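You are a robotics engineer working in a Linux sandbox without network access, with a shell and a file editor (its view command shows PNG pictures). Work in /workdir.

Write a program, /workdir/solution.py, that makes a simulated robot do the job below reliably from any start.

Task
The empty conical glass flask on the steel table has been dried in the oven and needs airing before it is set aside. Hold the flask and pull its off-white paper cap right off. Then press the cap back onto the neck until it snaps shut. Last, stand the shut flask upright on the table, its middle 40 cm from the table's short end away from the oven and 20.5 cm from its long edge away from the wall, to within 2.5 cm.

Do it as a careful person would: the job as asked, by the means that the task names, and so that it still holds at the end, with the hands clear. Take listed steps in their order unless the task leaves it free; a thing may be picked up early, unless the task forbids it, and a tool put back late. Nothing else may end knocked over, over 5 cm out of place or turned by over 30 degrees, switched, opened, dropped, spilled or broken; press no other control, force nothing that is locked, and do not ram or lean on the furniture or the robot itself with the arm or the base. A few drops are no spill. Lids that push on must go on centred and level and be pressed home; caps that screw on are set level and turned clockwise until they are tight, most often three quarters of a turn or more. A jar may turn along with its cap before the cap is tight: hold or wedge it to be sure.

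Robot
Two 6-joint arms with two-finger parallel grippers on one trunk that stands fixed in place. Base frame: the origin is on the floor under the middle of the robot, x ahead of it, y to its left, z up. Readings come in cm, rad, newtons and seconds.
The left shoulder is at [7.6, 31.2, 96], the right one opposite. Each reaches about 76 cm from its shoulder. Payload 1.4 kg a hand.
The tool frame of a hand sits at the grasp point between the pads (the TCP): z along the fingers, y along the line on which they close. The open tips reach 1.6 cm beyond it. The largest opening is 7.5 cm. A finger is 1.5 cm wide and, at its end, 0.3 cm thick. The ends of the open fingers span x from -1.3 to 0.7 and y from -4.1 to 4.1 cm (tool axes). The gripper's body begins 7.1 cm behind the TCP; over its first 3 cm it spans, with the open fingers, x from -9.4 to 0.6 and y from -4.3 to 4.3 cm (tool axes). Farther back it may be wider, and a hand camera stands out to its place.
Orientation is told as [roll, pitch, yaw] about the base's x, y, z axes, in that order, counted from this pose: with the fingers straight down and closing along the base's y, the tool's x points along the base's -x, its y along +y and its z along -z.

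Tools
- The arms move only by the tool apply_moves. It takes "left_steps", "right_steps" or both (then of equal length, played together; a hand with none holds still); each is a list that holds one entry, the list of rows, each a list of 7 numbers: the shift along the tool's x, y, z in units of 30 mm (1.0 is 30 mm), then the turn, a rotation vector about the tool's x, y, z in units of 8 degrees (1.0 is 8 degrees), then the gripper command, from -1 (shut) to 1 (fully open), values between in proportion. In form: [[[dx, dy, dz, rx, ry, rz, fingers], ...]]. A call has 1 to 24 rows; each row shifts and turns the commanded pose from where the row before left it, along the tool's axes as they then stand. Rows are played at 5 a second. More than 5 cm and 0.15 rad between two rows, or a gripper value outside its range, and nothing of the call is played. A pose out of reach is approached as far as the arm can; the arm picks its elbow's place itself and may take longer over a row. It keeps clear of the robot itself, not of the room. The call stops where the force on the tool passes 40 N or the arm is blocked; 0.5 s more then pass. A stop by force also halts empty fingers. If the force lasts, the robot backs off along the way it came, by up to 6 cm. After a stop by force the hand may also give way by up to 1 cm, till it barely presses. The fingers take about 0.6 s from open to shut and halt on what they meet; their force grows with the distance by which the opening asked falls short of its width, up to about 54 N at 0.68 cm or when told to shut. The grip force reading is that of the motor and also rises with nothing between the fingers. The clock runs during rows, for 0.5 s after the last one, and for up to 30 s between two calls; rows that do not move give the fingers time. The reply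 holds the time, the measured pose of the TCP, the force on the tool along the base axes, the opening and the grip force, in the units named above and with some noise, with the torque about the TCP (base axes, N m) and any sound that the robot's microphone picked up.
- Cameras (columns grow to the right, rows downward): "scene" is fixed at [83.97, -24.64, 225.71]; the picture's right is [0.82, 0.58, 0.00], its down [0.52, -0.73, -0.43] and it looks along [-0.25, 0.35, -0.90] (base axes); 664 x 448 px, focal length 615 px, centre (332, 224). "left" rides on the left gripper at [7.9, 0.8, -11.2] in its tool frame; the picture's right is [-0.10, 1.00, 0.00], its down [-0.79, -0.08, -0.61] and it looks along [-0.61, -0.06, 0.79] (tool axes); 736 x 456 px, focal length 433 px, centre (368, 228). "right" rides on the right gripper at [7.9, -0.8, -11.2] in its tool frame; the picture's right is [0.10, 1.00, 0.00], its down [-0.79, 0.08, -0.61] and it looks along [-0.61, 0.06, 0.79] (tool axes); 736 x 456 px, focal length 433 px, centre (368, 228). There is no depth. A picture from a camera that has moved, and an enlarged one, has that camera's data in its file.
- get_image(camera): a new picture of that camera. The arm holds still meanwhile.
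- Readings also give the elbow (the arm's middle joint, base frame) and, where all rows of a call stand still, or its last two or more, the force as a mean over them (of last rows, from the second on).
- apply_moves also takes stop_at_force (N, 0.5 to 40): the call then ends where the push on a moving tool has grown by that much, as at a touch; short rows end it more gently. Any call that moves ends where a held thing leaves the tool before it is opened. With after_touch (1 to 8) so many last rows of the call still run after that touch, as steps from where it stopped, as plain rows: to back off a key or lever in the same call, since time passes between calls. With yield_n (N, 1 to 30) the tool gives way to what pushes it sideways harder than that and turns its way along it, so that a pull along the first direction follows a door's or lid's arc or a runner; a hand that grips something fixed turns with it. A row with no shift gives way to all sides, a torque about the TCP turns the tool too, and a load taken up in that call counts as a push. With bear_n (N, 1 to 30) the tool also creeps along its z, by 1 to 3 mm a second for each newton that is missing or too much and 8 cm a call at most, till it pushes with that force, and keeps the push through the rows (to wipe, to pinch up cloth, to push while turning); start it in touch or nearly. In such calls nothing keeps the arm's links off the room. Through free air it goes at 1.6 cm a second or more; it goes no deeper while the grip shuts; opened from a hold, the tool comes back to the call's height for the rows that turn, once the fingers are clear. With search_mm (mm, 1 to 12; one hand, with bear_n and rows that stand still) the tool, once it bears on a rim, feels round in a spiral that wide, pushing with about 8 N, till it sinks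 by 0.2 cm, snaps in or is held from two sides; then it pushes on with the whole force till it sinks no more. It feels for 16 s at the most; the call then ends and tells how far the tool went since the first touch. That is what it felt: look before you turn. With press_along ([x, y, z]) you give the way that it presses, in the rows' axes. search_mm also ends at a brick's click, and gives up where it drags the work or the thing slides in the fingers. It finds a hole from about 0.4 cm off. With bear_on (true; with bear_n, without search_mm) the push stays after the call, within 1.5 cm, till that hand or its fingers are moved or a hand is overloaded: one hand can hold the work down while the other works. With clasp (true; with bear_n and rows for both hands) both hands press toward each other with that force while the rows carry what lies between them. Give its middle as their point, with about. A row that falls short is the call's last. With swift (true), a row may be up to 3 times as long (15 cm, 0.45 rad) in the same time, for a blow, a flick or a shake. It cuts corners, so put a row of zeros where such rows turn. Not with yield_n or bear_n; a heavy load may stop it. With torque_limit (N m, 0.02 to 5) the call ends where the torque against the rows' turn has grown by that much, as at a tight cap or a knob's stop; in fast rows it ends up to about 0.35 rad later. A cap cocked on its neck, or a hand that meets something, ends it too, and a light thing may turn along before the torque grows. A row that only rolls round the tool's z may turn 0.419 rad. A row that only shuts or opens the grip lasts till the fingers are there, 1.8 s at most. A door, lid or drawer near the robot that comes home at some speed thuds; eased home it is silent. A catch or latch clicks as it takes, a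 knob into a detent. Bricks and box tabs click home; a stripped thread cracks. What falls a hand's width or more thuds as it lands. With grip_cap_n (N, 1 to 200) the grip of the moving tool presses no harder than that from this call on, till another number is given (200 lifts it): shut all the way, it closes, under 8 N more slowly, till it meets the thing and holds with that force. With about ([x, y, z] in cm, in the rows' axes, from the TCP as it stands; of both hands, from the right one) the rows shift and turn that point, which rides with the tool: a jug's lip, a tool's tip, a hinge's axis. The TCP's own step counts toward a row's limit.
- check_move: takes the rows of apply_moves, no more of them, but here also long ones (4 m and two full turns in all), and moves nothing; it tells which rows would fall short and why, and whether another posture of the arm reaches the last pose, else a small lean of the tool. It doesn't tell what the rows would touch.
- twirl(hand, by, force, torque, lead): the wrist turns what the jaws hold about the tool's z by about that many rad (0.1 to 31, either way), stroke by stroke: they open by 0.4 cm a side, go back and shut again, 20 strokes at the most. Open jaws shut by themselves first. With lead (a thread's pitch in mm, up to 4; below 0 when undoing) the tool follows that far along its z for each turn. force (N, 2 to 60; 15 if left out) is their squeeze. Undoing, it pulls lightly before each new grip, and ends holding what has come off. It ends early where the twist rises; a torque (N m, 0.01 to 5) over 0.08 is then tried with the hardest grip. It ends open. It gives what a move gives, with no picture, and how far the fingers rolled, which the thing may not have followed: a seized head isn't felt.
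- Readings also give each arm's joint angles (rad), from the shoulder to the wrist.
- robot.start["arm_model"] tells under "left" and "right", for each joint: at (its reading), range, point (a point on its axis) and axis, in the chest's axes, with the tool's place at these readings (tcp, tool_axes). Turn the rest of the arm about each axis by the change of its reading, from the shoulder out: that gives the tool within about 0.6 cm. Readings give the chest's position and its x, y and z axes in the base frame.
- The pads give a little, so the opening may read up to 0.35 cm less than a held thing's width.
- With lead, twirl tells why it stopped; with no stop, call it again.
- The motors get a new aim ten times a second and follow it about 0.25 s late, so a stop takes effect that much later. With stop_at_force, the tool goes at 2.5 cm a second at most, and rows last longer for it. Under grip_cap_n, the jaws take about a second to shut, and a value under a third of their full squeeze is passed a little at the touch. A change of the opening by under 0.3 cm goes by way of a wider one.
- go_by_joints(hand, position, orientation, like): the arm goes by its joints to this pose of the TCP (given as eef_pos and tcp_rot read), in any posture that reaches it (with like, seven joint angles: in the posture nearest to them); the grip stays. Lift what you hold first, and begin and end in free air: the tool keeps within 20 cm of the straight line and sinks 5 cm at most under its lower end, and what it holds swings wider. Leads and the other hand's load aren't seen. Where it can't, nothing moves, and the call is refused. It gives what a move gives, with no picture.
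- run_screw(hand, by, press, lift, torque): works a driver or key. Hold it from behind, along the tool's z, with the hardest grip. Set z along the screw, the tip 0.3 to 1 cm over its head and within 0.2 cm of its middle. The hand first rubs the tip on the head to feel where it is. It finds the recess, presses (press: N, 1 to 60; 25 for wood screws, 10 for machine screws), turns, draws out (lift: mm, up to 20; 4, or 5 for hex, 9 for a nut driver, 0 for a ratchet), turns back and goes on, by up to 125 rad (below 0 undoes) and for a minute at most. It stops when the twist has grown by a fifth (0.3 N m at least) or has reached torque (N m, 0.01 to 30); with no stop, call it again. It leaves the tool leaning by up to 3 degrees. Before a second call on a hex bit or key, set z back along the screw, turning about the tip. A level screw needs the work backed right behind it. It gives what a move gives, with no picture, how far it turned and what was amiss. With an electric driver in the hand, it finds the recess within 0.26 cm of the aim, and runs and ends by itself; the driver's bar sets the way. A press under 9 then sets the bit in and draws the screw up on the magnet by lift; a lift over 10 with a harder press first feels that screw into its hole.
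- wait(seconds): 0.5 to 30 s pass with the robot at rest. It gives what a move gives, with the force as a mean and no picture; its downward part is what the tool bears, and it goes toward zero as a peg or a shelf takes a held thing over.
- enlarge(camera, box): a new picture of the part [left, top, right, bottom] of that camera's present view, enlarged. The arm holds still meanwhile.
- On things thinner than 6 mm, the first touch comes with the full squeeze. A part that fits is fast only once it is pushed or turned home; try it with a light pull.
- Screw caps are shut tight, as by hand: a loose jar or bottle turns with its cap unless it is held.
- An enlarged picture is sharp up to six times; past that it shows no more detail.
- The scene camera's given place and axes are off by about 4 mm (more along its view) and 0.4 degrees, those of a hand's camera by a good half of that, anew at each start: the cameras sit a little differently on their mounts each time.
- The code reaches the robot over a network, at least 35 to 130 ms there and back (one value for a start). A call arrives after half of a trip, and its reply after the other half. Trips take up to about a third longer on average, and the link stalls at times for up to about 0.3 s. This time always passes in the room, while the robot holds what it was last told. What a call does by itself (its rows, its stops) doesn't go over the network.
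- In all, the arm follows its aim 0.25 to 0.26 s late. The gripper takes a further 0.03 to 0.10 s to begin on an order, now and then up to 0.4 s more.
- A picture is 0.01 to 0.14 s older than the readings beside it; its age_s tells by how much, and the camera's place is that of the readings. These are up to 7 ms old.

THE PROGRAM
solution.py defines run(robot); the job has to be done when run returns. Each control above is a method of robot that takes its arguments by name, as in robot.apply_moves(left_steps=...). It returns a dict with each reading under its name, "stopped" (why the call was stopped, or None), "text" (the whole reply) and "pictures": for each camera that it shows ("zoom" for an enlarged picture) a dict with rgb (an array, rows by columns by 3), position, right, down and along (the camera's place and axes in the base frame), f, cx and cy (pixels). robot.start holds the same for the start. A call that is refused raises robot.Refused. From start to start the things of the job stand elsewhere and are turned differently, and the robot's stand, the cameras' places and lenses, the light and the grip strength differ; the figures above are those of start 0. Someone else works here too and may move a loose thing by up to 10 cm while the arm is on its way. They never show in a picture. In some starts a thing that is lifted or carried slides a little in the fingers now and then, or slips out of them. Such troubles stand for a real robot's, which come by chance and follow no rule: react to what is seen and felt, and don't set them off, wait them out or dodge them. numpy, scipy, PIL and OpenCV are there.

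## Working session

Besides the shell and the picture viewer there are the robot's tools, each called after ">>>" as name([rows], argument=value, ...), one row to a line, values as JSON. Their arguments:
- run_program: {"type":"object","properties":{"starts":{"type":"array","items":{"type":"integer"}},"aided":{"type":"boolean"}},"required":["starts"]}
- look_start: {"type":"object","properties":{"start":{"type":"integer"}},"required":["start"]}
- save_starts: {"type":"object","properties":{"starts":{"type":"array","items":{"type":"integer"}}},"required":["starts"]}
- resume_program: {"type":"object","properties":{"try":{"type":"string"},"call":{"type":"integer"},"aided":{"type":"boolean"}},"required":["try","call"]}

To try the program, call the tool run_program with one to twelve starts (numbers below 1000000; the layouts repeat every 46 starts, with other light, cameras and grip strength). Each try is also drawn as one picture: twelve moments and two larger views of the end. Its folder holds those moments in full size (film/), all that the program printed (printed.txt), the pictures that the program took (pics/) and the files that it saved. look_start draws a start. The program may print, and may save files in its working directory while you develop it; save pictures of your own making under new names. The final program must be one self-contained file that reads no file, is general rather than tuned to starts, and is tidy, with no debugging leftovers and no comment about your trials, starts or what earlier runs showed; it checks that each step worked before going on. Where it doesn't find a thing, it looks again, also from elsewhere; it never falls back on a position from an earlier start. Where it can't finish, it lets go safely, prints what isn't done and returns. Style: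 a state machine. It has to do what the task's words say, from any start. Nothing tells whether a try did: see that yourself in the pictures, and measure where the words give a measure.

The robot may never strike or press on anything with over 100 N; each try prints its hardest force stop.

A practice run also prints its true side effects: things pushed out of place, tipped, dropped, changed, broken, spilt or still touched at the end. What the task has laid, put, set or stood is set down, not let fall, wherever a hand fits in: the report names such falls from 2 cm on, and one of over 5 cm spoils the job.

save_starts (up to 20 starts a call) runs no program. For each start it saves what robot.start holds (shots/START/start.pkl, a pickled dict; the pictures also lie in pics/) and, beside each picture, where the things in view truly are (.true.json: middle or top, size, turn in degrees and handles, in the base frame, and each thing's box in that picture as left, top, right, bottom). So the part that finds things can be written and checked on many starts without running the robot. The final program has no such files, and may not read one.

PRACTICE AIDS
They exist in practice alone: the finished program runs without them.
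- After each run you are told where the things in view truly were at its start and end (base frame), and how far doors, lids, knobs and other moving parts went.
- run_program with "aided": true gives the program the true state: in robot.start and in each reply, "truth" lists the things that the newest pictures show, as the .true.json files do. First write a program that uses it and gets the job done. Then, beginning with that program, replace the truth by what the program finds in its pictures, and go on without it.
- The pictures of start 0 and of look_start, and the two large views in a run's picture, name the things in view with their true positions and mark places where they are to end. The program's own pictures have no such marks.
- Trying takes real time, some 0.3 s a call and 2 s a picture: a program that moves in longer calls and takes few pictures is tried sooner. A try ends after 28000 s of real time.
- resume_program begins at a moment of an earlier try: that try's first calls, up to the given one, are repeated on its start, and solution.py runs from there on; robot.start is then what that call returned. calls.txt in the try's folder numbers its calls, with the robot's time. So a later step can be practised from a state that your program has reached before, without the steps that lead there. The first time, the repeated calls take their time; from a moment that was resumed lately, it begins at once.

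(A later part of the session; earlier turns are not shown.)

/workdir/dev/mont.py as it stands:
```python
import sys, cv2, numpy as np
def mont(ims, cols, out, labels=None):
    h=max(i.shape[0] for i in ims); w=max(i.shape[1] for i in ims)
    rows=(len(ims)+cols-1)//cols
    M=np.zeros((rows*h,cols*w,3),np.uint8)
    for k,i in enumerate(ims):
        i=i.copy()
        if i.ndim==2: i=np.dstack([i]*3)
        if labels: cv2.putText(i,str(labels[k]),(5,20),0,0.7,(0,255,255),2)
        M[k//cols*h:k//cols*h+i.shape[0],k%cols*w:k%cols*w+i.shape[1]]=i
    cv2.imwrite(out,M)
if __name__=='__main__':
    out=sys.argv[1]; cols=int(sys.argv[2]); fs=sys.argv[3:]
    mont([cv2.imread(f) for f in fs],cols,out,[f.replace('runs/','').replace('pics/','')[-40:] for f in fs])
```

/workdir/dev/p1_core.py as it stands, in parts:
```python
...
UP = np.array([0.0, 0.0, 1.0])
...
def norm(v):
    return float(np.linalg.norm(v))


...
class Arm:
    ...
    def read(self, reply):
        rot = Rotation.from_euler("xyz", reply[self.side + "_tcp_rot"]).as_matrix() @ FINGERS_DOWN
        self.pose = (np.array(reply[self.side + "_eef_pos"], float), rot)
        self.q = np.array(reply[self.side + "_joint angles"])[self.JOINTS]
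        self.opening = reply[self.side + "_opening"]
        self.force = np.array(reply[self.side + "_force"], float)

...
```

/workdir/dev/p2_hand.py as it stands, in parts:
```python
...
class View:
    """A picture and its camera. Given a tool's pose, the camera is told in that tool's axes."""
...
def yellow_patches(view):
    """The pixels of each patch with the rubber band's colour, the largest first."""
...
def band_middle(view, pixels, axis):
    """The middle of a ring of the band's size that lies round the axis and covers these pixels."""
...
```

```bash
cd /workdir; cat dev/p3_scene.py dev/p4_plan.py; cat dev/logw.py; cat dev/s2.py
```

```text
# ---------------------------------------------------------------- the table in the scene camera

TABLE_HEIGHT, TABLE_WIDTH = 90.0, 60.0
FREE_LENGTH, OVEN_SETBACK = 62.0, 7.7  # from the short end and from the long edge to the oven
BOX_HEIGHT, DISH_HEIGHT, DISH_RADIUS = 5.0, 1.5, 4.5
GOAL = np.array([40.0, 20.5])


class Table:
    """Places on the table: along it from the free short end, and across it from the free long edge."""

    def __init__(self, corner, heading):
        self.corner, self.heading = np.array([corner[0], corner[1], TABLE_HEIGHT]), heading
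        self.axes = np.array([level(heading), level(heading + np.pi / 2)])

    def point(self, place, height=0.0):
        return self.corner + np.asarray(place) @ self.axes + height * UP

    def place(self, point):
        return (point - self.corner) @ self.axes.T


def grid(first, second):
    return np.stack(np.meshgrid(first, second, indexing="ij"), axis=-1)


def shade(view):
    return np.log(view.grey + 15)


def speckle(view):
    """How rough the picture is in every direction: high on carpet, low on steel and along plain edges."""
    down, right = np.gradient(blur(shade(view), 0.8))
    a, b, c = (blur(part, 1.6) for part in (down * down, right * right, down * right))
    return np.sqrt(np.maximum((a + b) / 2 - np.hypot((a - b) / 2, c), 0))


def hide_arms(view, arms):
    """Mark the parts of the picture that the arms and hands cover."""
    for arm in arms:
        (tcp, rot), _, joints = arm.forward(arm.q)
        hand = tcp + np.array([[-4.0, 0, -16], [-4, 0, -8], [-1, 0, -2], [7, 0, -11]]) @ rot.T
        links = [(a, b, 5.5) for a, b in zip(joints, joints[1:])]
        for a, b, radius in links + [(hand[0], hand[1], 9.0), (hand[1], hand[2], 6.0), (hand[0], hand[3], 3.5)]:
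            width = int(2 * radius * view.f / norm((a + b) / 2 - view.place))
            ends = np.rint(view.project(np.array([a, b]))).astype(int).tolist()
            cv2.line(view.hidden, tuple(ends[0]), tuple(ends[1]), 1.0, width)


def main_heading(view):
    """The heading, up to a quarter turn, along which most edges run in the table's plane."""
    steps = np.arange(-50.0, 50.0, 0.25)
    places = grid(steps, steps)
    pixels = view.project(Table((60.0, 0.0), 0.0).point(places))
    slope = np.stack(np.gradient(blur(sample(shade(view), pixels), 1.0)), axis=-1)
    size = np.linalg.norm(slope, axis=-1)
    keep = view.clear(pixels) & (size > 0.015) & (np.linalg.norm(places, axis=-1) < 50)
    places, slope = places[keep], slope[keep] / (size[keep, None] + 0.03)

    def sharpness(heading):
        ways = level(heading)[:2], level(heading + np.pi / 2)[:2]
        sums = (np.bincount((places @ way * 16 + 900).astype(int), slope @ way) for way in ways)
        return sum((ndimage.gaussian_filter1d(part, 4) ** 2).sum() for part in sums)

    coarse = max(np.radians(np.arange(0, 90, 1.0)), key=sharpness)
    return max(coarse + np.radians(np.arange(-1, 1, 0.1)), key=sharpness)


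def window_mean(layer, weight, spans, prior):
    """For each cell, the weighted mean of a layer over a window given by offsets along both axes."""
    (u0, u1), (v0, v1) = spans
    pad, (rows, columns) = int(np.abs(spans).max()), layer.shape
    sums = (np.pad(cv2.integral(1.0 * part), pad, mode="edge") for part in (layer * weight, weight))
    corners = ((1, u1, v1), (-1, u0, v1), (-1, u1, v0), (1, u0, v0))
    part, whole = (sum(sign * s[pad + u:, pad + v:][:rows, :columns] for sign, u, v in corners) for s in sums)
    unseen = 0.15 * (u1 - u0) * (v1 - v0)
    return (part + prior * unseen) / (whole + unseen)


def find_table(view):
    """The table, from its free corner: two edges with carpet outside and steel, brushed lengthwise, inside."""
    rough = speckle(view)
    rough = np.clip(rough / np.percentile(rough, 88) * 4 - 1, 0, 1)
    along, across = np.arange(-70.0, 70.0, 0.25), np.arange(-65.0, 80.0, 0.25)
    best, table = 0.0, None
    for heading in main_heading(view) + np.pi / 2 * np.arange(-2, 2):
        frame = Table((55.0, 0.0), heading)
        pixels = view.project(frame.point(grid(along, across)))
        plan, carpet, seen = blur(sample(shade(view), pixels), 0.7), sample(rough, pixels), view.clear(pixels)

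        def border(axis, inward):
            slope = ndimage.uniform_filter1d(np.abs(np.gradient(plan, axis=axis)), 7, axis=1 - axis)
            inside = np.roll(ndimage.maximum_filter1d(slope, 27, axis=axis), -16 * inward, axis=axis)
            return np.clip(slope / (inside + 0.004) - 1, 0, 1.5) / 1.5

        end = window_mean(border(0, 1), seen, ((0, 1), (0, 220)), 0.0)
        edge = window_mean(border(1, 1), seen, ((0, 240), (0, 1)), 0.0)
        far = ndimage.maximum_filter1d(window_mean(border(1, -1), seen, ((0, 240), (240, 241)), 0.1), 7, axis=1)
        floor = np.sqrt((0.05 + window_mean(carpet, seen, ((0, 220), (-60, 0)), 0.0))
                        * (0.05 + window_mean(carpet, seen, ((-60, 0), (0, 220)), 0.0)))
        streaks = [np.abs(np.diff(ndimage.uniform_filter1d(plan, 15, axis=axis), 2, axis=1 - axis, prepend=0, append=0))
                   for axis in (0, 1)]
        grain = window_mean((streaks[0] - streaks[1]) / (sum(streaks) + 5e-4), seen, ((4, 230), (4, 230)), 0.0)
        steel = 1 - window_mean(carpet, seen, ((4, 230), (4, 230)), 0.3)
        score = np.sqrt(np.maximum(end * edge, 0)) * (1 + far) * floor * steel ** 4 * np.exp(2 * grain)
        score *= np.linalg.norm(grid(along, across) + GOAL, axis=-1) < 40
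        u, v = np.unravel_index(np.argmax(score), score.shape)
        if score[u, v] > best:
            best, table = score[u, v], Table(frame.point([along[u] - 0.15, across[v] - 0.55]), heading)
        view.debug.append((score[u, v], end[u, v], edge[u, v], far[u, v], floor[u, v], steel[u, v], grain[u, v]))  #DBG
    return table if best > 0.08 else None


class Plan:
    """The free part of the table as seen from straight above, in a plane at some height over it."""

    CELL = 0.2

    def __init__(self, view, table, height):
        self.places = grid(np.arange(-5, FREE_LENGTH + 5, self.CELL), np.arange(-5, TABLE_WIDTH + 8, self.CELL))
        pixels = view.project(table.point(self.places, height))
        self.rgb = np.stack([sample(view.rgb[..., k], pixels) for k in range(3)], axis=-1)
        self.shade, self.shown, self.seen = sample(shade(view), pixels), view.shows(pixels), view.clear(pixels)
        self.inside = self.seen & np.all((self.places > 1) & (self.places < [FREE_LENGTH - 2, TABLE_WIDTH - 1]), axis=-1)

    def disc_mean(self, layer, radius):
        size = 2 * int(radius / self.CELL) + 1
        disc = cv2.getStructuringElement(cv2.MORPH_ELLIPSE, (size, size)).astype(np.float32)
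        return cv2.filter2D(layer.astype(np.float32), -1, disc / disc.sum())

    def ringed(self, radii, contrast):
        """For each cell: how fully an edge at one of these radii runs round it (0 to 1)."""
        slope = np.gradient(blur(self.shade, 0.8))
        total = 0.0
        for angle in np.arange(20) * np.pi / 10:
            way = level(angle)[:2]
            edge = np.minimum(np.abs(slope[0] * way[0] + slope[1] * way[1]) / contrast, 1) * self.seen
            total += np.max([np.roll(edge, np.rint(-r * way / self.CELL).astype(int), (0, 1)) for r in radii], axis=0)
        return total / 20

    def peak(self, score):
        """The middle of the highest hill of a score, and its height."""
        score = score * self.inside
        top = np.unravel_index(np.argmax(score), score.shape)
        weight = np.maximum(score - 0.6 * score[top], 0) * (np.linalg.norm(self.places - self.places[top], axis=-1) < 2)
        return np.tensordot(weight, self.places) / max(weight.sum(), 1e-9), score[top]


def find_cap(view, table, near=None):
    """The table's point under the cap: a pale, even disc, warmer than the steel, with an edge all round.
    Near a point where the cap is known to be, a fainter disc will do."""
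    plan = Plan(view, table, CAP_TOP - 0.4)
    grey = plan.rgb.mean(axis=2)
    warmth = np.log((plan.rgb[..., 0] + 5) / (plan.rgb[..., 2] + 5))
    warmth = plan.disc_mean(warmth - np.median(warmth[plan.inside & (grey < 200)]), 1.9)
    spread = np.sqrt(np.maximum(plan.disc_mean(plan.shade ** 2, 1.8) - plan.disc_mean(plan.shade, 1.8) ** 2, 0))
    pale = np.interp(plan.disc_mean(grey, 1.8), (60, 110, 200, 240), (0, 0.7, 1.1, 1.8))
    ringed = plan.ringed(np.arange(2.0, 3.05, 0.2), 0.04)
    score = ringed ** 4 * pale * np.clip(warmth / 0.08 + 0.2, 0, 1.2) / (1 + (spread / 0.12) ** 4)
    if near is not None:
        score *= 3.0 * (np.linalg.norm(plan.places - table.place(near), axis=-1) < 9)
    place, strength = plan.peak(score)
    far = np.linalg.norm(plan.places - place, axis=-1) > 5; k = np.unravel_index(np.argmax(score * plan.inside), score.shape)  #DBG
    view.debug = [strength, (score * plan.inside * far).max(), ringed[k], pale[k], warmth[k], spread[k]]; k = np.unravel_index(np.argmax(score * plan.inside * far), score.shape); view.debug += [*plan.places[k], ringed[k], pale[k], warmth[k], spread[k]]  #DBG
    return table.point(place) if strength > 0.45 else None


def find_obstacles(view, table, flask):
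    """Blocks that the hands must keep off: their lower and upper bounds on the table, and their heights."""
    blocks = [((FREE_LENGTH, OVEN_SETBACK), (125.0, TABLE_WIDTH), 80.0), ((-100.0, TABLE_WIDTH + 1), (200.0, 200.0), 200.0)]
    plan = Plan(view, table, BOX_HEIGHT)
    blueness = np.log((plan.rgb[..., 2] + 5) / (plan.rgb[..., 0] + 5))
    blue = (blueness - np.median(blueness[plan.inside]) > 0.45) & plan.shown & (plan.places[..., 0] < FREE_LENGTH)
    labels, _ = ndimage.label(ndimage.binary_opening(blue, iterations=2))
    for part in ndimage.find_objects(labels):
        if blue[part].sum() * plan.CELL ** 2 > 15:
            blocks.append((plan.places[part][0, 0], plan.places[part][-1, -1], BOX_HEIGHT))
    plan = Plan(view, table, DISH_HEIGHT / 2)
    apart = np.linalg.norm(plan.places - table.place(flask), axis=-1) > 7
    calm = plan.disc_mean(np.hypot(*np.gradient(blur(plan.shade, 0.8))), 2.4) < 0.02
    place, strength = plan.peak(plan.ringed((3.3, 3.5, 3.7), 0.03) * apart * calm)
    view.debug = [place, strength]  #DBG
    if strength > 0.6:
        blocks.append((place - DISH_RADIUS, place + DISH_RADIUS, DISH_HEIGHT))
    return blocks

# ---------------------------------------------------------------- planning

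Grip = namedtuple("Grip", "heading dip height short roll", defaults=(0.0,))
Carry = namedtuple("Carry", "strain arm grip target heading bow")
Work = namedtuple("Work", "strain holder hold puller pull")

# Ways to grip the cone (dip, height, how far short of the axis), and what each costs: the flatter
# ones reach farther, but bring the hand's camera nearer to the table.
CONE_GRIPS = (((0.35, 7.5, 0.6), 0.0), ((0.26, 7.9, 0.6), 0.6), ((0.2, 8.3, 0.7), 3.0))
HOLD_GRIP, CAP_GRIP, LAYING_GRIP = (0.3, 7.5, 0.8), (0.08, 14.0, 0.5), (0.55, 4.5, 0.0)
CARRY_LIFT, AIRING_LIFT, AIRING_BACK = 1.4, 8.5, 6.0
HOPELESS = 60.0


def inward(arm):
    """The sign of the headings that lead from this arm's side toward the middle."""
    return -1.0 if arm.side == "left" else 1.0


def straight_heading(arm, point):
    return np.arctan2(*(point - arm.points[0])[1::-1])


def rest_pose(arm, ahead=0.0):
    """A pose well above the flask, at the arm's own side or so far ahead of there."""
    place = np.array([33.0 + ahead, -inward(arm) * (31.0 - 0.7 * ahead), TABLE_HEIGHT + 21.0 + 0.15 * ahead])
    return place, tool_axes(inward(arm) * 0.55, 0.6 + 0.015 * ahead)


def grip_pose(foot, grip, back=0.0, rise=0.0):
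    """The tool's pose for a grip on the flask with this foot, or some way back and up from it."""
    roll = turn(level(grip.heading) * grip.roll)
    offset = UP * (grip.height - BAND_HEIGHT) - level(grip.heading) * (grip.short + back)
    return foot + UP * (BAND_HEIGHT + rise) + roll @ offset, roll @ tool_axes(grip.heading, grip.dip)


def approach(arm, foot, grip):
    """The poses from which a hand looks at the flask on its way in, and last the grip's own."""
    bend = grip.heading - straight_heading(arm, foot)
    return [grip_pose(foot, grip._replace(heading=grip.heading - 0.5 * bend, dip=0.6, height=13.5), 15.0),
            grip_pose(foot, grip._replace(heading=grip.heading - 0.1 * bend, dip=0.42, height=9.0), 8.5),
            grip_pose(foot, grip, 4.5, 0.2),
            grip_pose(foot, grip)]


def carry_path(foot, grip, target, heading, bow):
    """The flask's feet and the hand's grips along a carry that bows out sideways by so much."""
    aside = unit(np.cross(UP, target - foot)) * bow
    return [(foot + (target - foot) * share + aside * np.sin(np.pi * share),
             grip._replace(heading=grip.heading + (heading - grip.heading) * share)) for share in np.linspace(0, 1, 9)]


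class Planner:
    """Chooses hands, grips and places by their strain: how near they come to joints' ends and to things."""

    def __init__(self, arms, table, blocks):
        self.arms, self.table, self.blocks = arms, table, blocks

    def crowding(self, centres, radii):
        places, heights = self.table.place(centres), centres[:, 2] - TABLE_HEIGHT
        gaps = [np.hypot(np.linalg.norm(places - np.clip(places, low, high), axis=1), np.maximum(heights - top, 0))
                for low, high, top in self.blocks]
        return 12.0 * np.exp(-1.5 * np.min(np.array(gaps) - radii))

    def strain(self, arm, poses):
        balls = np.array([[7.9, -0.8 * inward(arm), -11.2, 1.8], [0, 4, 1, 1], [0, -4, 1, 1],
                          [-4, 6, -11, 3.5], [-4, -6, -11, 3.5]])
        q, worst = np.array([0.2, 0.5, 1.5, 0.0, 1.2, 0.0]), np.zeros(5)
        for pose in poses:
            q, miss = arm.solve(pose, q)
            if miss > 2.0:
                return np.inf
            travel = min(*np.delete(q - arm.low, 2), *(arm.high - q))
            room = np.array([q[2] - arm.STRETCHED, np.pi / 2 - abs(q[4] - np.pi / 2), travel])
            centres = np.vstack([pose[0] + balls[:, :3] @ pose[1].T, arm.forward(q)[2][2:]])
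            crowding = self.crowding(centres, np.r_[balls[:, 3], np.full(4, 4.5)])
            worst = np.maximum(worst, np.r_[((0.5, 0.22, 0.1) / np.maximum(room, 1e-3)) ** 2, crowding, 8 * miss])
        return worst.sum()

    def eased(self, arm, foot, grip):
        """The grip, turned a little toward the arm's straight line where its reach is short."""
        bend = grip.heading - straight_heading(arm, foot)

        def cost(turned):
            return self.strain(arm, approach(arm, foot, turned)[:0:-1]) + ((turned.heading - grip.heading) / 0.11) ** 2

        return min((grip._replace(heading=grip.heading - bend * share) for share in np.linspace(0, 0.3, 11)), key=cost)

    def carry(self, foot, target, held=None):
        """The easiest way to carry the flask to a target; held is the arm and grip that have it already."""
        options = []
        for arm in [held[0]] if held else self.arms:
            for shape, cost in [(held[1][1:], 0.0)] if held else CONE_GRIPS:
                def graded(point, first):
                    headings = straight_heading(arm, point) + inward(arm) * np.radians(np.arange(-36, 61, 12))
                    grips = [Grip(heading, *shape) for heading in headings]
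                    return [(self.strain(arm, approach(arm, point, grip)[first:][::-1]), grip) for grip in grips]

                ends = graded(target, 1)
                for before, grip in [(0.0, held[1])] if held else graded(foot, 0):
                    options += [Carry(cost + before + after + 0.2 * abs(end.heading - grip.heading) + abs(bow) / 12,
                                      arm, grip, target, end.heading, bow) for after, end in ends for bow in (0, 6, -6)]
        best = None
        for option in sorted(options, key=lambda option: option.strain)[:80]:
            if option.strain >= (best.strain if best else HOPELESS):
                break
            path = carry_path(foot, *option[2:])
            poses = [grip_pose(*step, rise=CARRY_LIFT) for step in path]
            bulges = np.array([step[0] + 2.0 * UP for step in path[1:-1]])
            strain = option.strain + self.strain(option.arm, poses) + self.crowding(bulges, FOOT_RADIUS)
            if strain < (best.strain if best else HOPELESS):
                best = option._replace(strain=strain)
        return best

    def work(self, foot):
        """The easiest way for the hands to face each other across the flask: one on the cone, one on the cap."""
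        options = []
        for holder, puller in (self.arms, self.arms[::-1]):
            angles = np.radians(np.arange(72, 105, 4))
            holds = [Grip(inward(holder) * angle, *HOLD_GRIP) for angle in angles]
            holds = [(0.5 * self.strain(holder, approach(holder, foot, grip)[::-1]), grip) for grip in holds]
            pulls = [Grip(inward(puller) * angle, *CAP_GRIP) for angle in angles]
            pulls = [(self.strain(puller, [grip_pose(foot, grip, rise=6.8), *approach(puller, foot, grip)]), grip)
                     for grip in pulls]
            swap = np.interp(norm(self.table.point(GOAL) - holder.points[0]), (66, 74), (0, 1.5))
            for (first, hold), (second, pull) in product(holds, pulls):
                askew = ((abs(hold.heading - pull.heading) - np.pi) / 0.16) ** 2
                options.append(Work(first + second + askew + swap, holder, hold, puller, pull))
        return min(options, key=lambda option: option.strain)

    def work_place(self, foot):
        """The free spot of the table, well inside its edges, where both hands work most easily."""
        def free(spot):
            return self.table.place(spot).min() > FOOT_RADIUS and self.crowding(spot[None], FOOT_RADIUS) < 0.5

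        def cost(spot):
            return self.work(spot).strain + 0.4 * max(7 - self.table.place(spot).min(), 0) + 0.03 * norm(spot - foot)

        lines = grid(np.arange(-6.0, 9.1, 3.0), np.arange(51.0, 63.0, 0.25))
        spots = [next(filter(free, (np.array([x, y, TABLE_HEIGHT]) for y, x in line)), None) for line in lines]
        return min((spot for spot in spots if spot is not None), key=cost, default=foot)

    def cap_place(self, arm, foot):
        """The poses by which this arm comes down to stand the cap on a free spot of the table."""
        spots = self.table.point(grid(np.arange(8.0, 53.0, 4.0), np.arange(8.0, 53.0, 4.0)).reshape(-1, 2))
        ways = [[grip_pose(spot, Grip(straight_heading(arm, spot), *LAYING_GRIP), rise=rise) for rise in (16.0, 2.5, 0.0)]
                for spot in spots if norm(spot - foot) > 14 and self.crowding(spot[None], 5.0) < 0.5]
        flask = self.table.place(foot)
        wary = Planner(self.arms, self.table, [*self.blocks, (flask - FOOT_RADIUS, flask + FOOT_RADIUS, LIP_HEIGHT)])
        return min(ways, key=lambda poses: wary.strain(arm, poses) + 0.05 * norm(poses[0][0] - arm.pose[0]))

import pickle as _pk
class _Logged:
    def __init__(s,r): s._r=r; s.start=r.start; s.Refused=r.Refused; s.log=[('start',{},s._strip(r.start))]; s.pics=[]
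    def _strip(s,rep):
        d={k:v for k,v in rep.items() if k!='pictures'}
        d['pictures']={c:{k:v for k,v in p.items() if k!='rgb'} for c,p in rep.get('pictures',{}).items()}
        return d
    def __getattr__(s,n):
        f=getattr(s._r,n)
        def g(**kw):
            rep=f(**kw); s.log.append((n,kw,s._strip(rep))); return rep
        return g
_run=run
def run(robot):
    L=_Logged(robot)
    try: _run(L)
    finally: _pk.dump(L.log,open('log.pkl','wb')); print('\n'*3000)
import sys,glob,re
# one line per run
for pre in sys.argv[1:]:
  for d in sorted(glob.glob('runs/'+pre+'*'),key=lambda s:(s[:8],int(s.split('start')[-1]))):
    t=open(d+'/printed.txt').read()
    out=[]
    for l in t.splitlines():
        w=re.sub(r"[][(),']",' ',l).split()
        if not w: continue
        if w[0]=='took': out.append('T%s%s'%(w[1][0],w[2]))
        elif w[0]=='nudge' and float(w[1])>0.07: out.append('NUDGE'+w[1])
        elif w[0]=='eased' and abs(float(w[1]))>2: out.append('e'+w[1])
        elif w[0]=='nest': out.append('n'+w[1])
        elif w[0]=='carry': out.append('C%.1f'%float(w[1]))
        elif w[0]=='!' and w[2]=='None': out.append(''.join(w[3:]))
        elif w[0]=='!': out.append('STOP<'+' '.join(w[2:16])+'>')
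        elif w[0]=='Trouble': out.append('<'+' '.join(w[2:])+'>')
        elif w[0]=='Done:': out.append('DONE '+w[7])
        elif w[0] in('Not','The','No','search','Traceback'): out.append(l[:100])
    print(d[5:],' '.join(out))
```

```bash
cd /workdir; ls runs | tail -14; for s in 213 223; do grep -v '^$' runs/030_start$s/printed.txt | cut -c1-200 | grep -v slide | head -90; echo ------; done; cat dev/moved.py
```

```text
029_start53
029_start7
030_start212
030_start213
030_start214
030_start215
030_start216
030_start217
030_start218
030_start219
030_start220
030_start221
030_start222
030_start223
STATE unfold
STATE survey
flask [74.93 -5.04 90.  ] [44.44 22.73]
STATE decide
work inf left [-72.    72.    17.19] [56.5  6.  90. ]
STATE pick_up
Trouble in pick_up: the flask is not where it was seen
STATE recover
STATE survey
flask [74.93 -5.04 90.  ] [44.44 22.73]
STATE decide
work inf left [-72.    72.    17.19] [56.5  6.  90. ]
STATE pick_up
  look right 0 band [4.3  2.4  0.55] fit [-3.24 -1.26 -0.02] roll 0.4 ev 0.55
  eased 0.0
  look right 1 band [1.58 0.7  0.56] fit [-1.17 -0.46 -0.39] roll 0.3 ev 0.64
  eased 0.0
  look right 2 band [0.99 0.41 0.82] fit [-0.85 -0.38 -0.5 ] roll -0.1 ev 0.58
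  took right 5.5 [75.88 -3.9  90.98] -0.14182757280526637
STATE carry_over
  carry 3.763058080470734 [57.45  7.14 90.98] [19.93 23.49 14.9 ] 0
Trouble in carry_over: the right hand did not get to its place
STATE recover
STATE set_down
  down 0.0 [-0.09 -0.02 -0.31] -1.9
  down 1.5 [-0.19  0.01 -0.41] -1.4
  down 3.0 [-0.07 -0.19 -0.5 ] -0.2
STATE let_go
STATE survey
flask [74.31 -4.93 90.  ] [44.33 22.11]
STATE decide
work inf left [-72.    72.    17.19] [56.5  6.  90. ]
STATE pick_up
  look right 0 band [3.68 2.26 0.54] fit [-2.68 -1.18  0.04] roll 0.6 ev 0.57
  eased 0.0
  look right 1 band [1.25 0.6  0.4 ] fit [-0.77 -0.32 -0.23] roll 0.3 ev 0.63
  eased 0.0
  look right 2 band [0.87 0.23 0.71] fit [-0.6  -0.28 -0.33] roll -0.1 ev 0.57
  took right 5.37 [75.39 -3.9  91.06] -0.07478620782502124
STATE carry_over
  carry 2.949616172219828 [57.58  7.03 91.06] [20.17 23.49 14.9 ] 0
  leg 5.37 [0.55 0.17 1.98]
  leg 5.37 [0.23 0.08 1.12]
  leg 5.37 [0.19 0.11 0.62]
  carried 5.37 [ 57.05   6.71 100.34] [ 0.69  0.6   1.49 -0.25  1.84  0.07] [-0.   -0.01  0.03 -0.02 -0.   -0.  ]
STATE set_down
  down 0.0 [0.27 0.26 0.82] 0.6
  down 1.5 [-0.11 -0.02 -0.21] -1.3
  down 3.0 [-0.14 -0.02 -0.33] 1.5
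STATE let_go
STATE survey
flask [56.92  6.16 90.  ] [33.24  4.72]
STATE decide
work 3.6926988249517985 left [-88.    88.    17.19] [56.5  6.  90. ]
STATE hold_flask
  look left 0 band [ 1.06 -0.09 -1.39] fit [ 0.02 -0.03 -0.06] roll 0.2 ev 0.77
  eased 1.9
  look left 1 band [ 0.07 -0.73  0.46] fit [-0.02  0.44 -0.19] roll -0.3 ev 0.72
  eased 1.9
  look left 2 band [ 0.04 -0.13  0.19] fit [ 0.01  0.03 -0.01] roll -0.1 ev 0.66
  took left 6.01 [57.91  6.01 88.99] -0.11122972300958686
STATE press_flask
STATE grip_cap
  look right 0 band [-0.39 -0.05  0.47] fit [0.45 0.85 0.02] roll -1.5 ev 0.50
  eased -1.6
  look right 1 band [ 0.19 -1.01 -0.43] fit [0.08 0.66 0.21] roll -1.6 ev 0.53
  eased -1.6
  look right 2 band [ 0.03 -0.08 -0.13] fit [0. 0. 0.] roll -1.6 ev 0.00
  nudge 0.01
   ! 157.9 None pop []
  cap 4.51 [57.16  6.41 90.18] -1.5662809467258803 [0.09 0.06 0.03] [ 0.38  0.83  1.08 -0.15  0.45 -0.2 ]
   seat read [0. 0. 0.] band [2.06 0.18 0.62]
STATE pull_cap
STATE air_flask
   aired read [-0.27 -5.8   8.63] band [1.67 0.23 1.31]
STATE enter_cap
   hover read [-0.02  0.03  5.1 ] band [1.82 0.24 1.03]
  nest 3.43
   level read [ 0.2  -0.25  2.24] band [2.13 0.19 0.57]
STATE press_cap
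   ! 194.6 None snap []
   pressed read [ 0.   -0.03 -0.08] band [2.06 0.2  0.64]
STATE release_cap
STATE let_go
STATE survey
flask [56.71  6.32 90.  ] [33.08  4.51]
STATE decide
STATE pick_up
  look right 0 band [3.29 2.69 0.61] fit [-2.75 -1.75  0.1 ] roll 0.3 ev 0.55
  eased 0.0
------
STATE unfold
STATE survey
flask [63.33  2.1  90.  ] [32.98 14.4 ]
STATE decide
work 11.71199412386855 left [-80.    76.    17.19] [51.5  3.  90. ]
STATE pick_up
  look right 0 band [0.87 1.04 1.33] fit [-0.26 -0.15 -0.09] roll -3.6 ev 0.79
  eased 0.1
  look right 1 band [-0.29  0.07  0.07] fit [0.08 0.09 0.05] roll -3.8 ev 0.78
  eased 0.1
  look right 2 band [-0.46 -0.16 -0.21] fit [0.06 0.11 0.13] roll -3.6 ev 0.75
  took right 5.76 [63.1   2.97 91.33] -3.6345133913941154
STATE carry_over
  carry 0.7434844153270864 [51.27  3.87 91.33] [29.31 35.97 20.05] 0
  leg 5.76 [ 0.06 -0.11  0.02]
  leg 5.76 [ 0.08 -0.05  0.13]
  leg 5.76 [0.05 0.01 0.13]
  carried 5.76 [ 50.96   3.34 100.26] [ 0.65  0.35  1.8  -0.23  1.62 -0.05] [ 0.   -0.02  0.   -0.04 -0.   -0.  ]
STATE set_down
  down 0.0 [-0.12 -0.06 -0.29] 1.9
  down 1.5 [-0.16 -0.08 -0.3 ] 0.3
  down 3.0 [-0.17 -0.07 -0.4 ] 3.1
STATE let_go
STATE survey
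flask [51.48  2.97 90.  ] [21.13 15.27]
STATE decide
work 1.5849912692545012 left [-96.    84.    17.19] [51.48  2.97 90.  ]
STATE hold_flask
Trouble in hold_flask: the flask is not where it was seen
STATE recover
STATE survey
flask [51.48  2.97 90.  ] [21.13 15.27]
STATE decide
work 1.584764862760454 left [-96.    84.    17.19] [51.48  2.97 90.  ]
STATE hold_flask
  look left 0 band [ 1.48 -4.31 -0.53] fit [-1.61  3.53  0.15] roll 2.1 ev 0.64
  eased 1.9
  look left 1 band [ 0.15 -0.99  0.55] fit [-0.04  1.01 -0.31] roll 4.5 ev 0.55
  eased 1.9
  look left 2 band [ 0.04 -1.44  0.83] fit [ 0.08  0.95 -0.48] roll 4.3 ev 0.46
  took left 5.65 [51.51  2.17 90.13] 4.335072436632284
STATE press_flask
STATE grip_cap
  look right 0 band [0.33 1.3  0.32] fit [-0.3  -0.65  0.01] roll -4.8 ev 0.57
  eased -1.4
  look right 1 band [-0.34 -0.56 -0.51] fit [0.14 0.55 0.2 ] roll -5.0 ev 0.61
  eased -1.4
  look right 2 band [ 0.25 -0.19  0.25] fit [0. 0. 0.] roll -5.0 ev 0.00
  nudge 0.01
   ! 82.9 None pop []
  cap 4.6 [51.46  3.32 90.31] -5.041364286578555 [-0.15  0.04 -0.08] [ 0.38  0.5   1.64 -0.41  0.51 -0.22]
   ! 83.9 None snap []
   seat read [0. 0. 0.] band [1.56 0.01 1.07]
STATE pull_cap
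   ! 85.2 None pop []
STATE air_flask
   aired read [-0.61 -5.7   8.64] band [1.14 0.07 1.76]
STATE enter_cap
   hover read [-0.07 -0.11  5.47] band [1.39 0.06 1.35]
  nest 3.48
   level read [ 0.16 -0.13  1.82] band [1.61 0.02 1.  ]
STATE press_cap
   ! 116.7 None snap []
   pressed read [-0.08  0.1  -0.02] band [1.55 0.02 1.03]
STATE release_cap
STATE carry_over
  carry 1.3076046667071852 [70.38  7.4  90.13] [-94.06 -30.71  17.19] 0
  leg 5.64 [-0.1  -0.    0.14]
  leg 5.64 [-0.27 -0.04 -0.13]
  leg 5.64 [-0.12  0.04 -0.06]
  carried 5.64 [69.82  8.07 99.01] [ 0.29  0.81  1.15 -0.08  1.36 -0.14] [ 0.   -0.01 -0.01 -0.02  0.    0.  ]
STATE set_down
  down 0.0 [-0.06  0.12 -0.12] 1.3
  down 1.5 [-0.09  0.07 -0.12] 1.4
  down 3.0 [-0.05  0.01 -0.25] 2.9
STATE let_go
STATE survey
flask [69.92  7.86 90.  ] [39.57 20.16]
STATE decide
STATE report
Done: the flask is aired, shut and 0.5 cm from its place.
------
import sys,glob,json,re,numpy as np
def tr(s):
    for c in ('scene','left','right'):
        for t in json.load(open(f'shots/{s%46}/pics/000_{c}.true.json'))['things']:
            if t['name']=='conical flask': return np.array(t['centre'][:2])
E=[]
for pre in sys.argv[1:]:
  for d in sorted(glob.glob('runs/'+pre+'*')):
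    s=int(d.split('start')[-1])
    for l in open(d+'/printed.txt'):
        if l.startswith('flask'):
            w=re.sub(r"[][(),']",' ',l).split(); e=np.array(w[1:3],float)-tr(s); E.append(e)
            if np.linalg.norm(e)>1.6: print(d,e.round(1))
            break
print(len(E),np.mean(E,0),np.std(E,0))
```

>>> run_program(starts=[224,225,226,227,228,229,230,231,232,233,234,235])

```text
start 224: the program ran to its end; ended at 145 s after 105 calls; force stops 0; side effects: none; picture: runs/031_start224/film.png
truly, at the start (base frame, cm): conical flask middle [56.4, -0.1, 97.1], turned 94.0 degrees; prep table top top [77.4, -25.0, 90.0], turned -90.0 degrees; petri dish middle [65.0, 25.0, 90.7], turned 90.0 degrees; paper cover middle [56.4, -0.1, 102.7], turned 94.0 degrees
truly, at the end (base frame, cm): conical flask middle [67.9, -4.9, 97.1], turned 24.0 degrees; prep table top top [77.4, -25.0, 90.0], turned -90.0 degrees; lab oven door middle [59.1, -52.3, 125.5], turned to 0.0 degrees (shut 0.0, open 110.0); petri dish middle [65.0, 25.0, 90.7], turned 90.0 degrees; paper cover middle [67.9, -4.9, 102.7], turned 23.0 degrees
truly, parts that move: lab oven door turns from 0 (shut) to 110 (open) degrees: 0 at the start, 0 to 0 on the way, 0 at the end

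start 225: the program ran to its end; ended at 172 s after 118 calls; force stops 0; side effects: none; picture: runs/031_start225/film.png
truly, at the start (base frame, cm): conical flask middle [65.3, 0.1, 97.1], turned 151.0 degrees; prep table top top [82.4, -20.0, 90.0], turned -90.0 degrees; petri dish middle [70.0, 30.0, 90.7], turned 90.0 degrees; paper cover middle [65.3, 0.1, 102.7], turned 151.0 degrees
truly, at the end (base frame, cm): conical flask middle [72.9, 0.2, 97.1], turned 154.0 degrees; prep table top top [82.4, -20.0, 90.0], turned -90.0 degrees; lab oven door middle [64.1, -47.3, 125.5], turned to 0.0 degrees (shut 0.0, open 110.0); petri dish middle [70.0, 30.0, 90.7], turned 90.0 degrees
truly, parts that move: lab oven door turns from 0 (shut) to 110 (open) degrees: 0 at the start, 0 to 0 on the way, 0 at the end

start 226: the program ran to its end; ended at 181 s after 127 calls; force stops 0; side effects: none; picture: runs/031_start226/film.png
truly, at the start (base frame, cm): conical flask middle [64.8, 17.4, 97.1], turned -149.0 degrees; prep table top top [90.0, 17.4, 90.0], turned 0.0 degrees; paper cover middle [64.8, 17.4, 102.7], turned -149.0 degrees; sample box lid middle [71.7, 35.0, 94.1], turned -180.0 degrees; sample box middle [71.7, 35.0, 92.3], turned -180.0 degrees; petri dish middle [40.0, 5.0, 90.7], turned -180.0 degrees; oven flex middle [88.3, 47.7, 104.2]
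truly, at the end (base frame, cm): conical flask middle [70.1, 8.0, 97.1], turned -132.0 degrees; prep table top top [90.0, 17.4, 90.0], turned 0.0 degrees; petri dish middle [40.0, 5.0, 90.7], turned -180.0 degrees; sample box lid middle [71.7, 35.0, 94.1], turned -180.0 degrees; sample box middle [71.7, 35.0, 92.3], turned -180.0 degrees; paper cover middle [70.1, 8.0, 102.7], turned -133.0 degrees

start 227: the program ran to its end; ended at 145 s after 102 calls; force stops 0; side effects: none; picture: runs/031_start227/film.png
truly, at the start (base frame, cm): conical flask middle [60.9, 4.9, 97.1], turned -66.0 degrees; prep table top top [90.0, 17.4, 90.0], turned 0.0 degrees; sample box lid middle [65.0, 25.6, 94.1], turned -180.0 degrees; sample box middle [65.0, 25.6, 92.3], turned -180.0 degrees; paper cover middle [60.9, 4.9, 102.7], turned -66.0 degrees; petri dish middle [40.0, 5.0, 90.7], turned -180.0 degrees
truly, at the end (base frame, cm): conical flask middle [70.6, 8.9, 97.1], turned 15.0 degrees; prep table top top [90.0, 17.4, 90.0], turned 0.0 degrees; petri dish middle [40.0, 5.0, 90.7], turned -180.0 degrees; sample box lid middle [65.0, 25.6, 94.1], turned -180.0 degrees; sample box middle [65.0, 25.6, 92.3], turned -180.0 degrees; paper cover middle [70.6, 8.9, 102.7], turned 15.0 degrees

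start 228: the program ran to its end; ended at 145 s after 99 calls; force stops 0; side effects: none; picture: runs/031_start228/film.png
truly, at the start (base frame, cm): conical flask middle [66.0, 7.9, 97.1], turned 167.0 degrees; prep table top top [90.0, 12.4, 90.0], turned 0.0 degrees; sample box lid middle [74.5, 30.0, 94.1], turned -180.0 degrees; paper cover middle [66.0, 7.9, 102.7], turned 167.0 degrees; sample box middle [74.5, 30.0, 92.3], turned -180.0 degrees; petri dish middle [40.0, 0.0, 90.7], turned -180.0 degrees; oven flex middle [88.3, 42.7, 104.2]
truly, at the end (base frame, cm): conical flask middle [69.3, 3.2, 97.1], turned -132.0 degrees; prep table top top [90.0, 12.4, 90.0], turned 0.0 degrees; petri dish middle [40.0, 0.0, 90.7], turned -180.0 degrees; sample box lid middle [74.5, 30.0, 94.1], turned -180.0 degrees

start 229: the program ran to its end; ended at 137 s after 98 calls; force stops 0; side effects: none; picture: runs/031_start229/film.png
truly, at the start (base frame, cm): conical flask middle [58.8, -6.0, 97.1], turned -166.0 degrees; prep table top top [86.5, -26.6, 90.0], turned -45.0 degrees; petri dish middle [42.4, 0.0, 90.7], turned 135.0 degrees; paper cover middle [58.8, -6.0, 102.7], turned -166.0 degrees; sample box middle [78.0, 6.9, 92.3], turned 135.0 degrees
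truly, at the end (base frame, cm): conical flask middle [65.2, -18.8, 97.1], turned 129.0 degrees; prep table top top [86.5, -26.6, 90.0], turned -45.0 degrees; paper cover middle [65.2, -18.8, 102.7], turned 128.0 degrees; petri dish middle [42.4, 0.0, 90.7], turned 135.0 degrees

start 230: the program ran to its end; ended at 98 s after 71 calls; force stops 0; side effects: none; picture: runs/031_start230/film.png
truly, at the start (base frame, cm): conical flask middle [54.8, 10.3, 97.1], turned -19.0 degrees; prep table top top [90.0, 22.4, 90.0], turned 0.0 degrees; petri dish middle [40.0, 10.0, 90.7], turned -180.0 degrees
truly, at the end (base frame, cm): conical flask middle [69.3, 12.9, 97.1], turned 48.0 degrees; prep table top top [90.0, 22.4, 90.0], turned 0.0 degrees; petri dish middle [40.0, 10.0, 90.7], turned -180.0 degrees; sample box lid middle [65.0, 30.7, 94.1], turned -180.0 degrees; sample box middle [65.0, 30.7, 92.3], turned -180.0 degrees; paper cover middle [69.3, 12.9, 102.7], turned 48.0 degrees

start 231: the program ran to its end; ended at 176 s after 129 calls; force stops 0; side effects: none; picture: runs/031_start231/film.png
truly, at the start (base frame, cm): conical flask middle [56.5, 20.1, 97.1], turned 97.0 degrees; prep table top top [90.0, 22.4, 90.0], turned 0.0 degrees; petri dish middle [40.0, 10.0, 90.7], turned -180.0 degrees; paper cover middle [56.5, 20.1, 102.7], turned 97.0 degrees
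truly, at the end (base frame, cm): conical flask middle [69.8, 13.3, 97.1], turned 144.0 degrees; prep table top top [90.0, 22.4, 90.0], turned 0.0 degrees; petri dish middle [40.0, 10.0, 90.7], turned -180.0 degrees; paper cover middle [69.8, 13.3, 102.7], turned 140.0 degrees

start 232: the program ran to its end; ended at 141 s after 95 calls; force stops 0; side effects: none; picture: runs/031_start232/film.png
truly, at the start (base frame, cm): conical flask middle [57.9, -3.4, 97.1], turned -107.0 degrees; prep table top top [77.4, -25.0, 90.0], turned -90.0 degrees; petri dish middle [65.0, 25.0, 90.7], turned 90.0 degrees; paper cover middle [57.9, -3.4, 102.7], turned -107.0 degrees
truly, at the end (base frame, cm): conical flask middle [67.5, -4.7, 97.1], turned 178.0 degrees; prep table top top [77.4, -25.0, 90.0], turned -90.0 degrees; lab oven door middle [59.1, -52.3, 125.5], turned to 0.0 degrees (shut 0.0, open 110.0); petri dish middle [65.0, 25.0, 90.7], turned 90.0 degrees; paper cover middle [67.5, -4.7, 102.7], turned 178.0 degrees
truly, parts that move: lab oven door turns from 0 (shut) to 110 (open) degrees: 0 at the start, 0 to 0 on the way, 0 at the end

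start 233: the program ran to its end; ended at 100 s after 74 calls; force stops 0; side effects: none; picture: runs/031_start233/film.png
truly, at the start (base frame, cm): conical flask middle [54.2, 2.7, 97.1], turned 78.0 degrees; prep table top top [90.0, 12.4, 90.0], turned 0.0 degrees; sample box lid middle [61.4, 30.0, 94.1], turned -180.0 degrees; sample box middle [61.4, 30.0, 92.3], turned -180.0 degrees; paper cover middle [54.2, 2.7, 102.7], turned 78.0 degrees; petri dish middle [40.0, 0.0, 90.7], turned -180.0 degrees; oven flex middle [88.3, 42.7, 104.2]
truly, at the end (base frame, cm): conical flask middle [70.1, 3.2, 97.1], turned 12.0 degrees; prep table top top [90.0, 12.4, 90.0], turned 0.0 degrees; sample box lid middle [61.4, 30.0, 94.1], turned -180.0 degrees; sample box middle [61.4, 30.0, 92.3], turned -180.0 degrees; petri dish middle [40.0, 0.0, 90.7], turned -180.0 degrees

start 234: the program ran to its end; ended at 140 s after 101 calls; force stops 0; side effects: none; picture: runs/031_start234/film.png
truly, at the start (base frame, cm): conical flask middle [59.6, 1.8, 97.1], turned -34.0 degrees; prep table top top [90.0, 12.4, 90.0], turned 0.0 degrees; sample box lid middle [65.0, 36.4, 94.1], turned -180.0 degrees; sample box middle [65.0, 36.4, 92.3], turned -180.0 degrees; paper cover middle [59.6, 1.8, 102.7], turned -34.0 degrees; petri dish middle [40.0, 0.0, 90.7], turned -180.0 degrees; oven flex middle [88.3, 42.7, 104.2]
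truly, at the end (base frame, cm): conical flask middle [69.8, 3.1, 97.1], turned 32.0 degrees; prep table top top [90.0, 12.4, 90.0], turned 0.0 degrees; sample box lid middle [65.0, 36.4, 94.1], turned -180.0 degrees; petri dish middle [40.0, 0.0, 90.7], turned -180.0 degrees; sample box middle [65.0, 36.4, 92.3], turned -180.0 degrees

start 235: the program ran to its end; ended at 111 s after 77 calls; force stops 0; side effects: none; picture: runs/031_start235/film.png
truly, at the start (base frame, cm): conical flask middle [55.1, 2.5, 97.1], turned -90.0 degrees; sample box lid middle [60.8, 30.0, 94.1], turned -180.0 degrees; sample box middle [60.8, 30.0, 92.3], turned -180.0 degrees; paper cover middle [55.1, 2.5, 102.7], turned -90.0 degrees; petri dish middle [40.0, 0.0, 90.7], turned -180.0 degrees; oven flex middle [88.3, 42.7, 104.2]
truly, at the end (base frame, cm): conical flask middle [69.9, 3.0, 97.1], turned -153.0 degrees; prep table top top [90.0, 12.4, 90.0], turned 0.0 degrees; sample box lid middle [60.8, 30.0, 94.1], turned -180.0 degrees; sample box middle [60.8, 30.0, 92.3], turned -180.0 degrees; petri dish middle [40.0, 0.0, 90.7], turned -180.0 degrees
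```

```bash
cd /workdir; python3 dev/s2.py 031; ls runs/030_start213/pics | head -20; ls runs/030_start223/pics | grep png | head -20; cat dev/v.py; grep -h "look .* 0 band" runs/02[6-9]*/printed.txt runs/03*/printed.txt | python3 -c "
import sys,re,numpy as np
B=[]
for l in sys.stdin:
    w=re.sub(r'[][]',' ',l).split(); B.append([*map(float,w[4:7]),*map(float,w[8:11]),float(w[-1])])
B=np.array(B); print(len(B)); print(np.sort(np.linalg.norm(B[:,:3],axis=1))[-20:].round(1)); print(np.sort(np.linalg.norm(B[:,:3]+B[:,3:6],axis=1))[-20:].round(1)); print(np.sort(B[:,6])[:20])
"
```

```text
031_start224 Tl5.46 C0.4 Tr5.84 pop snap pop n3.44 snap C1.2 pop snap DONE 0.4
031_start225 Tl5.78 C0.7 Tl6.19 pop n3.30 snap Tl5.52 C3.5 DONE 0.3
031_start226 Tl6.07 C0.6 Tl5.73 pop snap pop n3.42 snap C1.4 <carry_over: the flask slipped> Tl5.91 C0.9 DONE 0.1
031_start227 Tl6.02 C0.6 Tl6.06 pop n3.42 snap C1.5 DONE 0.8
031_start228 Tl5.74 C0.6 Tl5.76 pop n3.30 snap C1.5 DONE 0.5
031_start229 Tr5.53 C0.6 Tr5.58 pop n3.34 snap C1.2 DONE 0.9
031_start230 Tl5.59 pop n3.33 snap C1.3 DONE 0.6
031_start231 Tl5.78 C0.6 Tl5.57 pop snap pop n3.42 snap C1.3 Tl5.79 C0.7 DONE 0.0
031_start232 Tr5.72 C0.5 Tr5.35 pop n3.39 snap C1.3 DONE 0.6
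031_start233 e-3.7 Tr5.75 NUDGE0.15 pop snap pop n3.41 snap C2.4 DONE 0.3
031_start234 Tl5.5 C0.6 Tl5.8 pop n3.38 snap C1.6 DONE 0.2
031_start235 Tr5.64 e3.0 e3.0 pop n3.55 snap C2.5 DONE 0.3
000_left.json
000_left.png
000_right.json
000_right.png
000_scene.json
000_scene.png
002_scene.json
002_scene.png
005_right.json
005_right.png
011_scene.json
011_scene.png
014_right.json
014_right.png
016_scene.json
016_scene.png
017_right.json
017_right.png
020_right.json
020_right.png
000_left.png
000_right.png
000_scene.png
002_scene.png
005_right.png
007_scene.png
008_right.png
010_right.png
036_scene.png
038_left.png
044_scene.png
046_left.png
049_scene.png
050_left.png
052_left.png
060_right.png
063_right.png
065_right.png
074_right.png
089_right.png
import cv2,sys,glob
sys.path.insert(0,'dev')
from mont import mont
P=sorted(glob.glob('runs/%s*'%sys.argv[1]))[-1]+'/pics/'
sc=float(sys.argv[2]); cols=int(sys.argv[3])
fs=[f for k in sys.argv[4:] for f in sorted(glob.glob(P+'%03d_*.png'%int(k)))]
import json
ims=[]
for f in fs:
    i=cv2.imread(f)
    if json.load(open(f[:-3]+'json'))['position'][2]<180: i=i[::-1,::-1].copy()
    ims.append(cv2.resize(i,None,fx=sc,fy=sc,interpolation=cv2.INTER_AREA))
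mont(ims,cols,'dev/m1.png',[f.split('/')[-1][:-4] for f in fs])
152
[3.1 3.1 3.1 3.2 3.2 3.2 3.3 3.4 3.4 3.4 3.8 3.9 4.  4.1 4.2 4.3 4.4 4.6
 5.  5. ]
[2.1 2.1 2.1 2.1 2.1 2.2 2.2 2.2 2.2 2.4 2.5 2.6 2.6 2.7 2.8 3.5 3.5 3.6
 3.7 4. ]
[0.42 0.44 0.45 0.45 0.46 0.47 0.47 0.48 0.49 0.5  0.5  0.5  0.51 0.52
 0.52 0.52 0.52 0.52 0.53 0.53]
```

```bash
cd /workdir; cat > dev/t13.py <<'E'
import sys,glob,json,cv2,numpy as np
src=''.join(open(f'dev/{n}').read() for n in ('p1_core.py','p2_hand.py'))
exec(src)
def load(f):
    j=json.load(open(f[:-3]+'json')); j['rgb']=cv2.imread(f)[...,::-1]; return j
ims=[]
for f in sys.argv[1:]:
    v=View(load(f)); im=cv2.imread(f); raw=im.copy()
    P=yellow_patches(v)
    for p in P:
        print(f,len(p),p.min(0),p.max(0),band_middle(v,p,UP)); im[p[:,1],p[:,0]]=(0,0,255)
    c=P[0].mean(0).astype(int); 
    x0=max(c[0]-80,0); y0=max(c[1]-60,0)
    ims.append(np.vstack([cv2.resize(i[y0:y0+120,x0:x0+160][::-1,::-1],(480,360),interpolation=cv2.INTER_NEAREST) for i in (raw,im)]))
cv2.imwrite('dev/m1.png',np.hstack(ims))
E
cat runs/030_start213/pics/005_right.json; python3 dev/t13.py runs/030_start213/pics/005_right.png runs/030_start223/pics/038_left.png
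```

```text
{"position": [47.62, -16.19, 102.95], "right": [-0.3957, 0.9146, -0.0838], "down": [-0.0774, 0.0576, 0.9953], "along": [0.9151, 0.4003, 0.0481], "f": 433.1, "cx": 368.0, "cy": 228.0, "age_s": 0.029}runs/030_start213/pics/005_right.png 390 [340 198] [395 207] [ 79.58421775  -2.401694   102.60062905]
runs/030_start223/pics/038_left.png 304 [343 185] [399 192] [ 53.20225435  -1.8661423  101.4881517 ]
```

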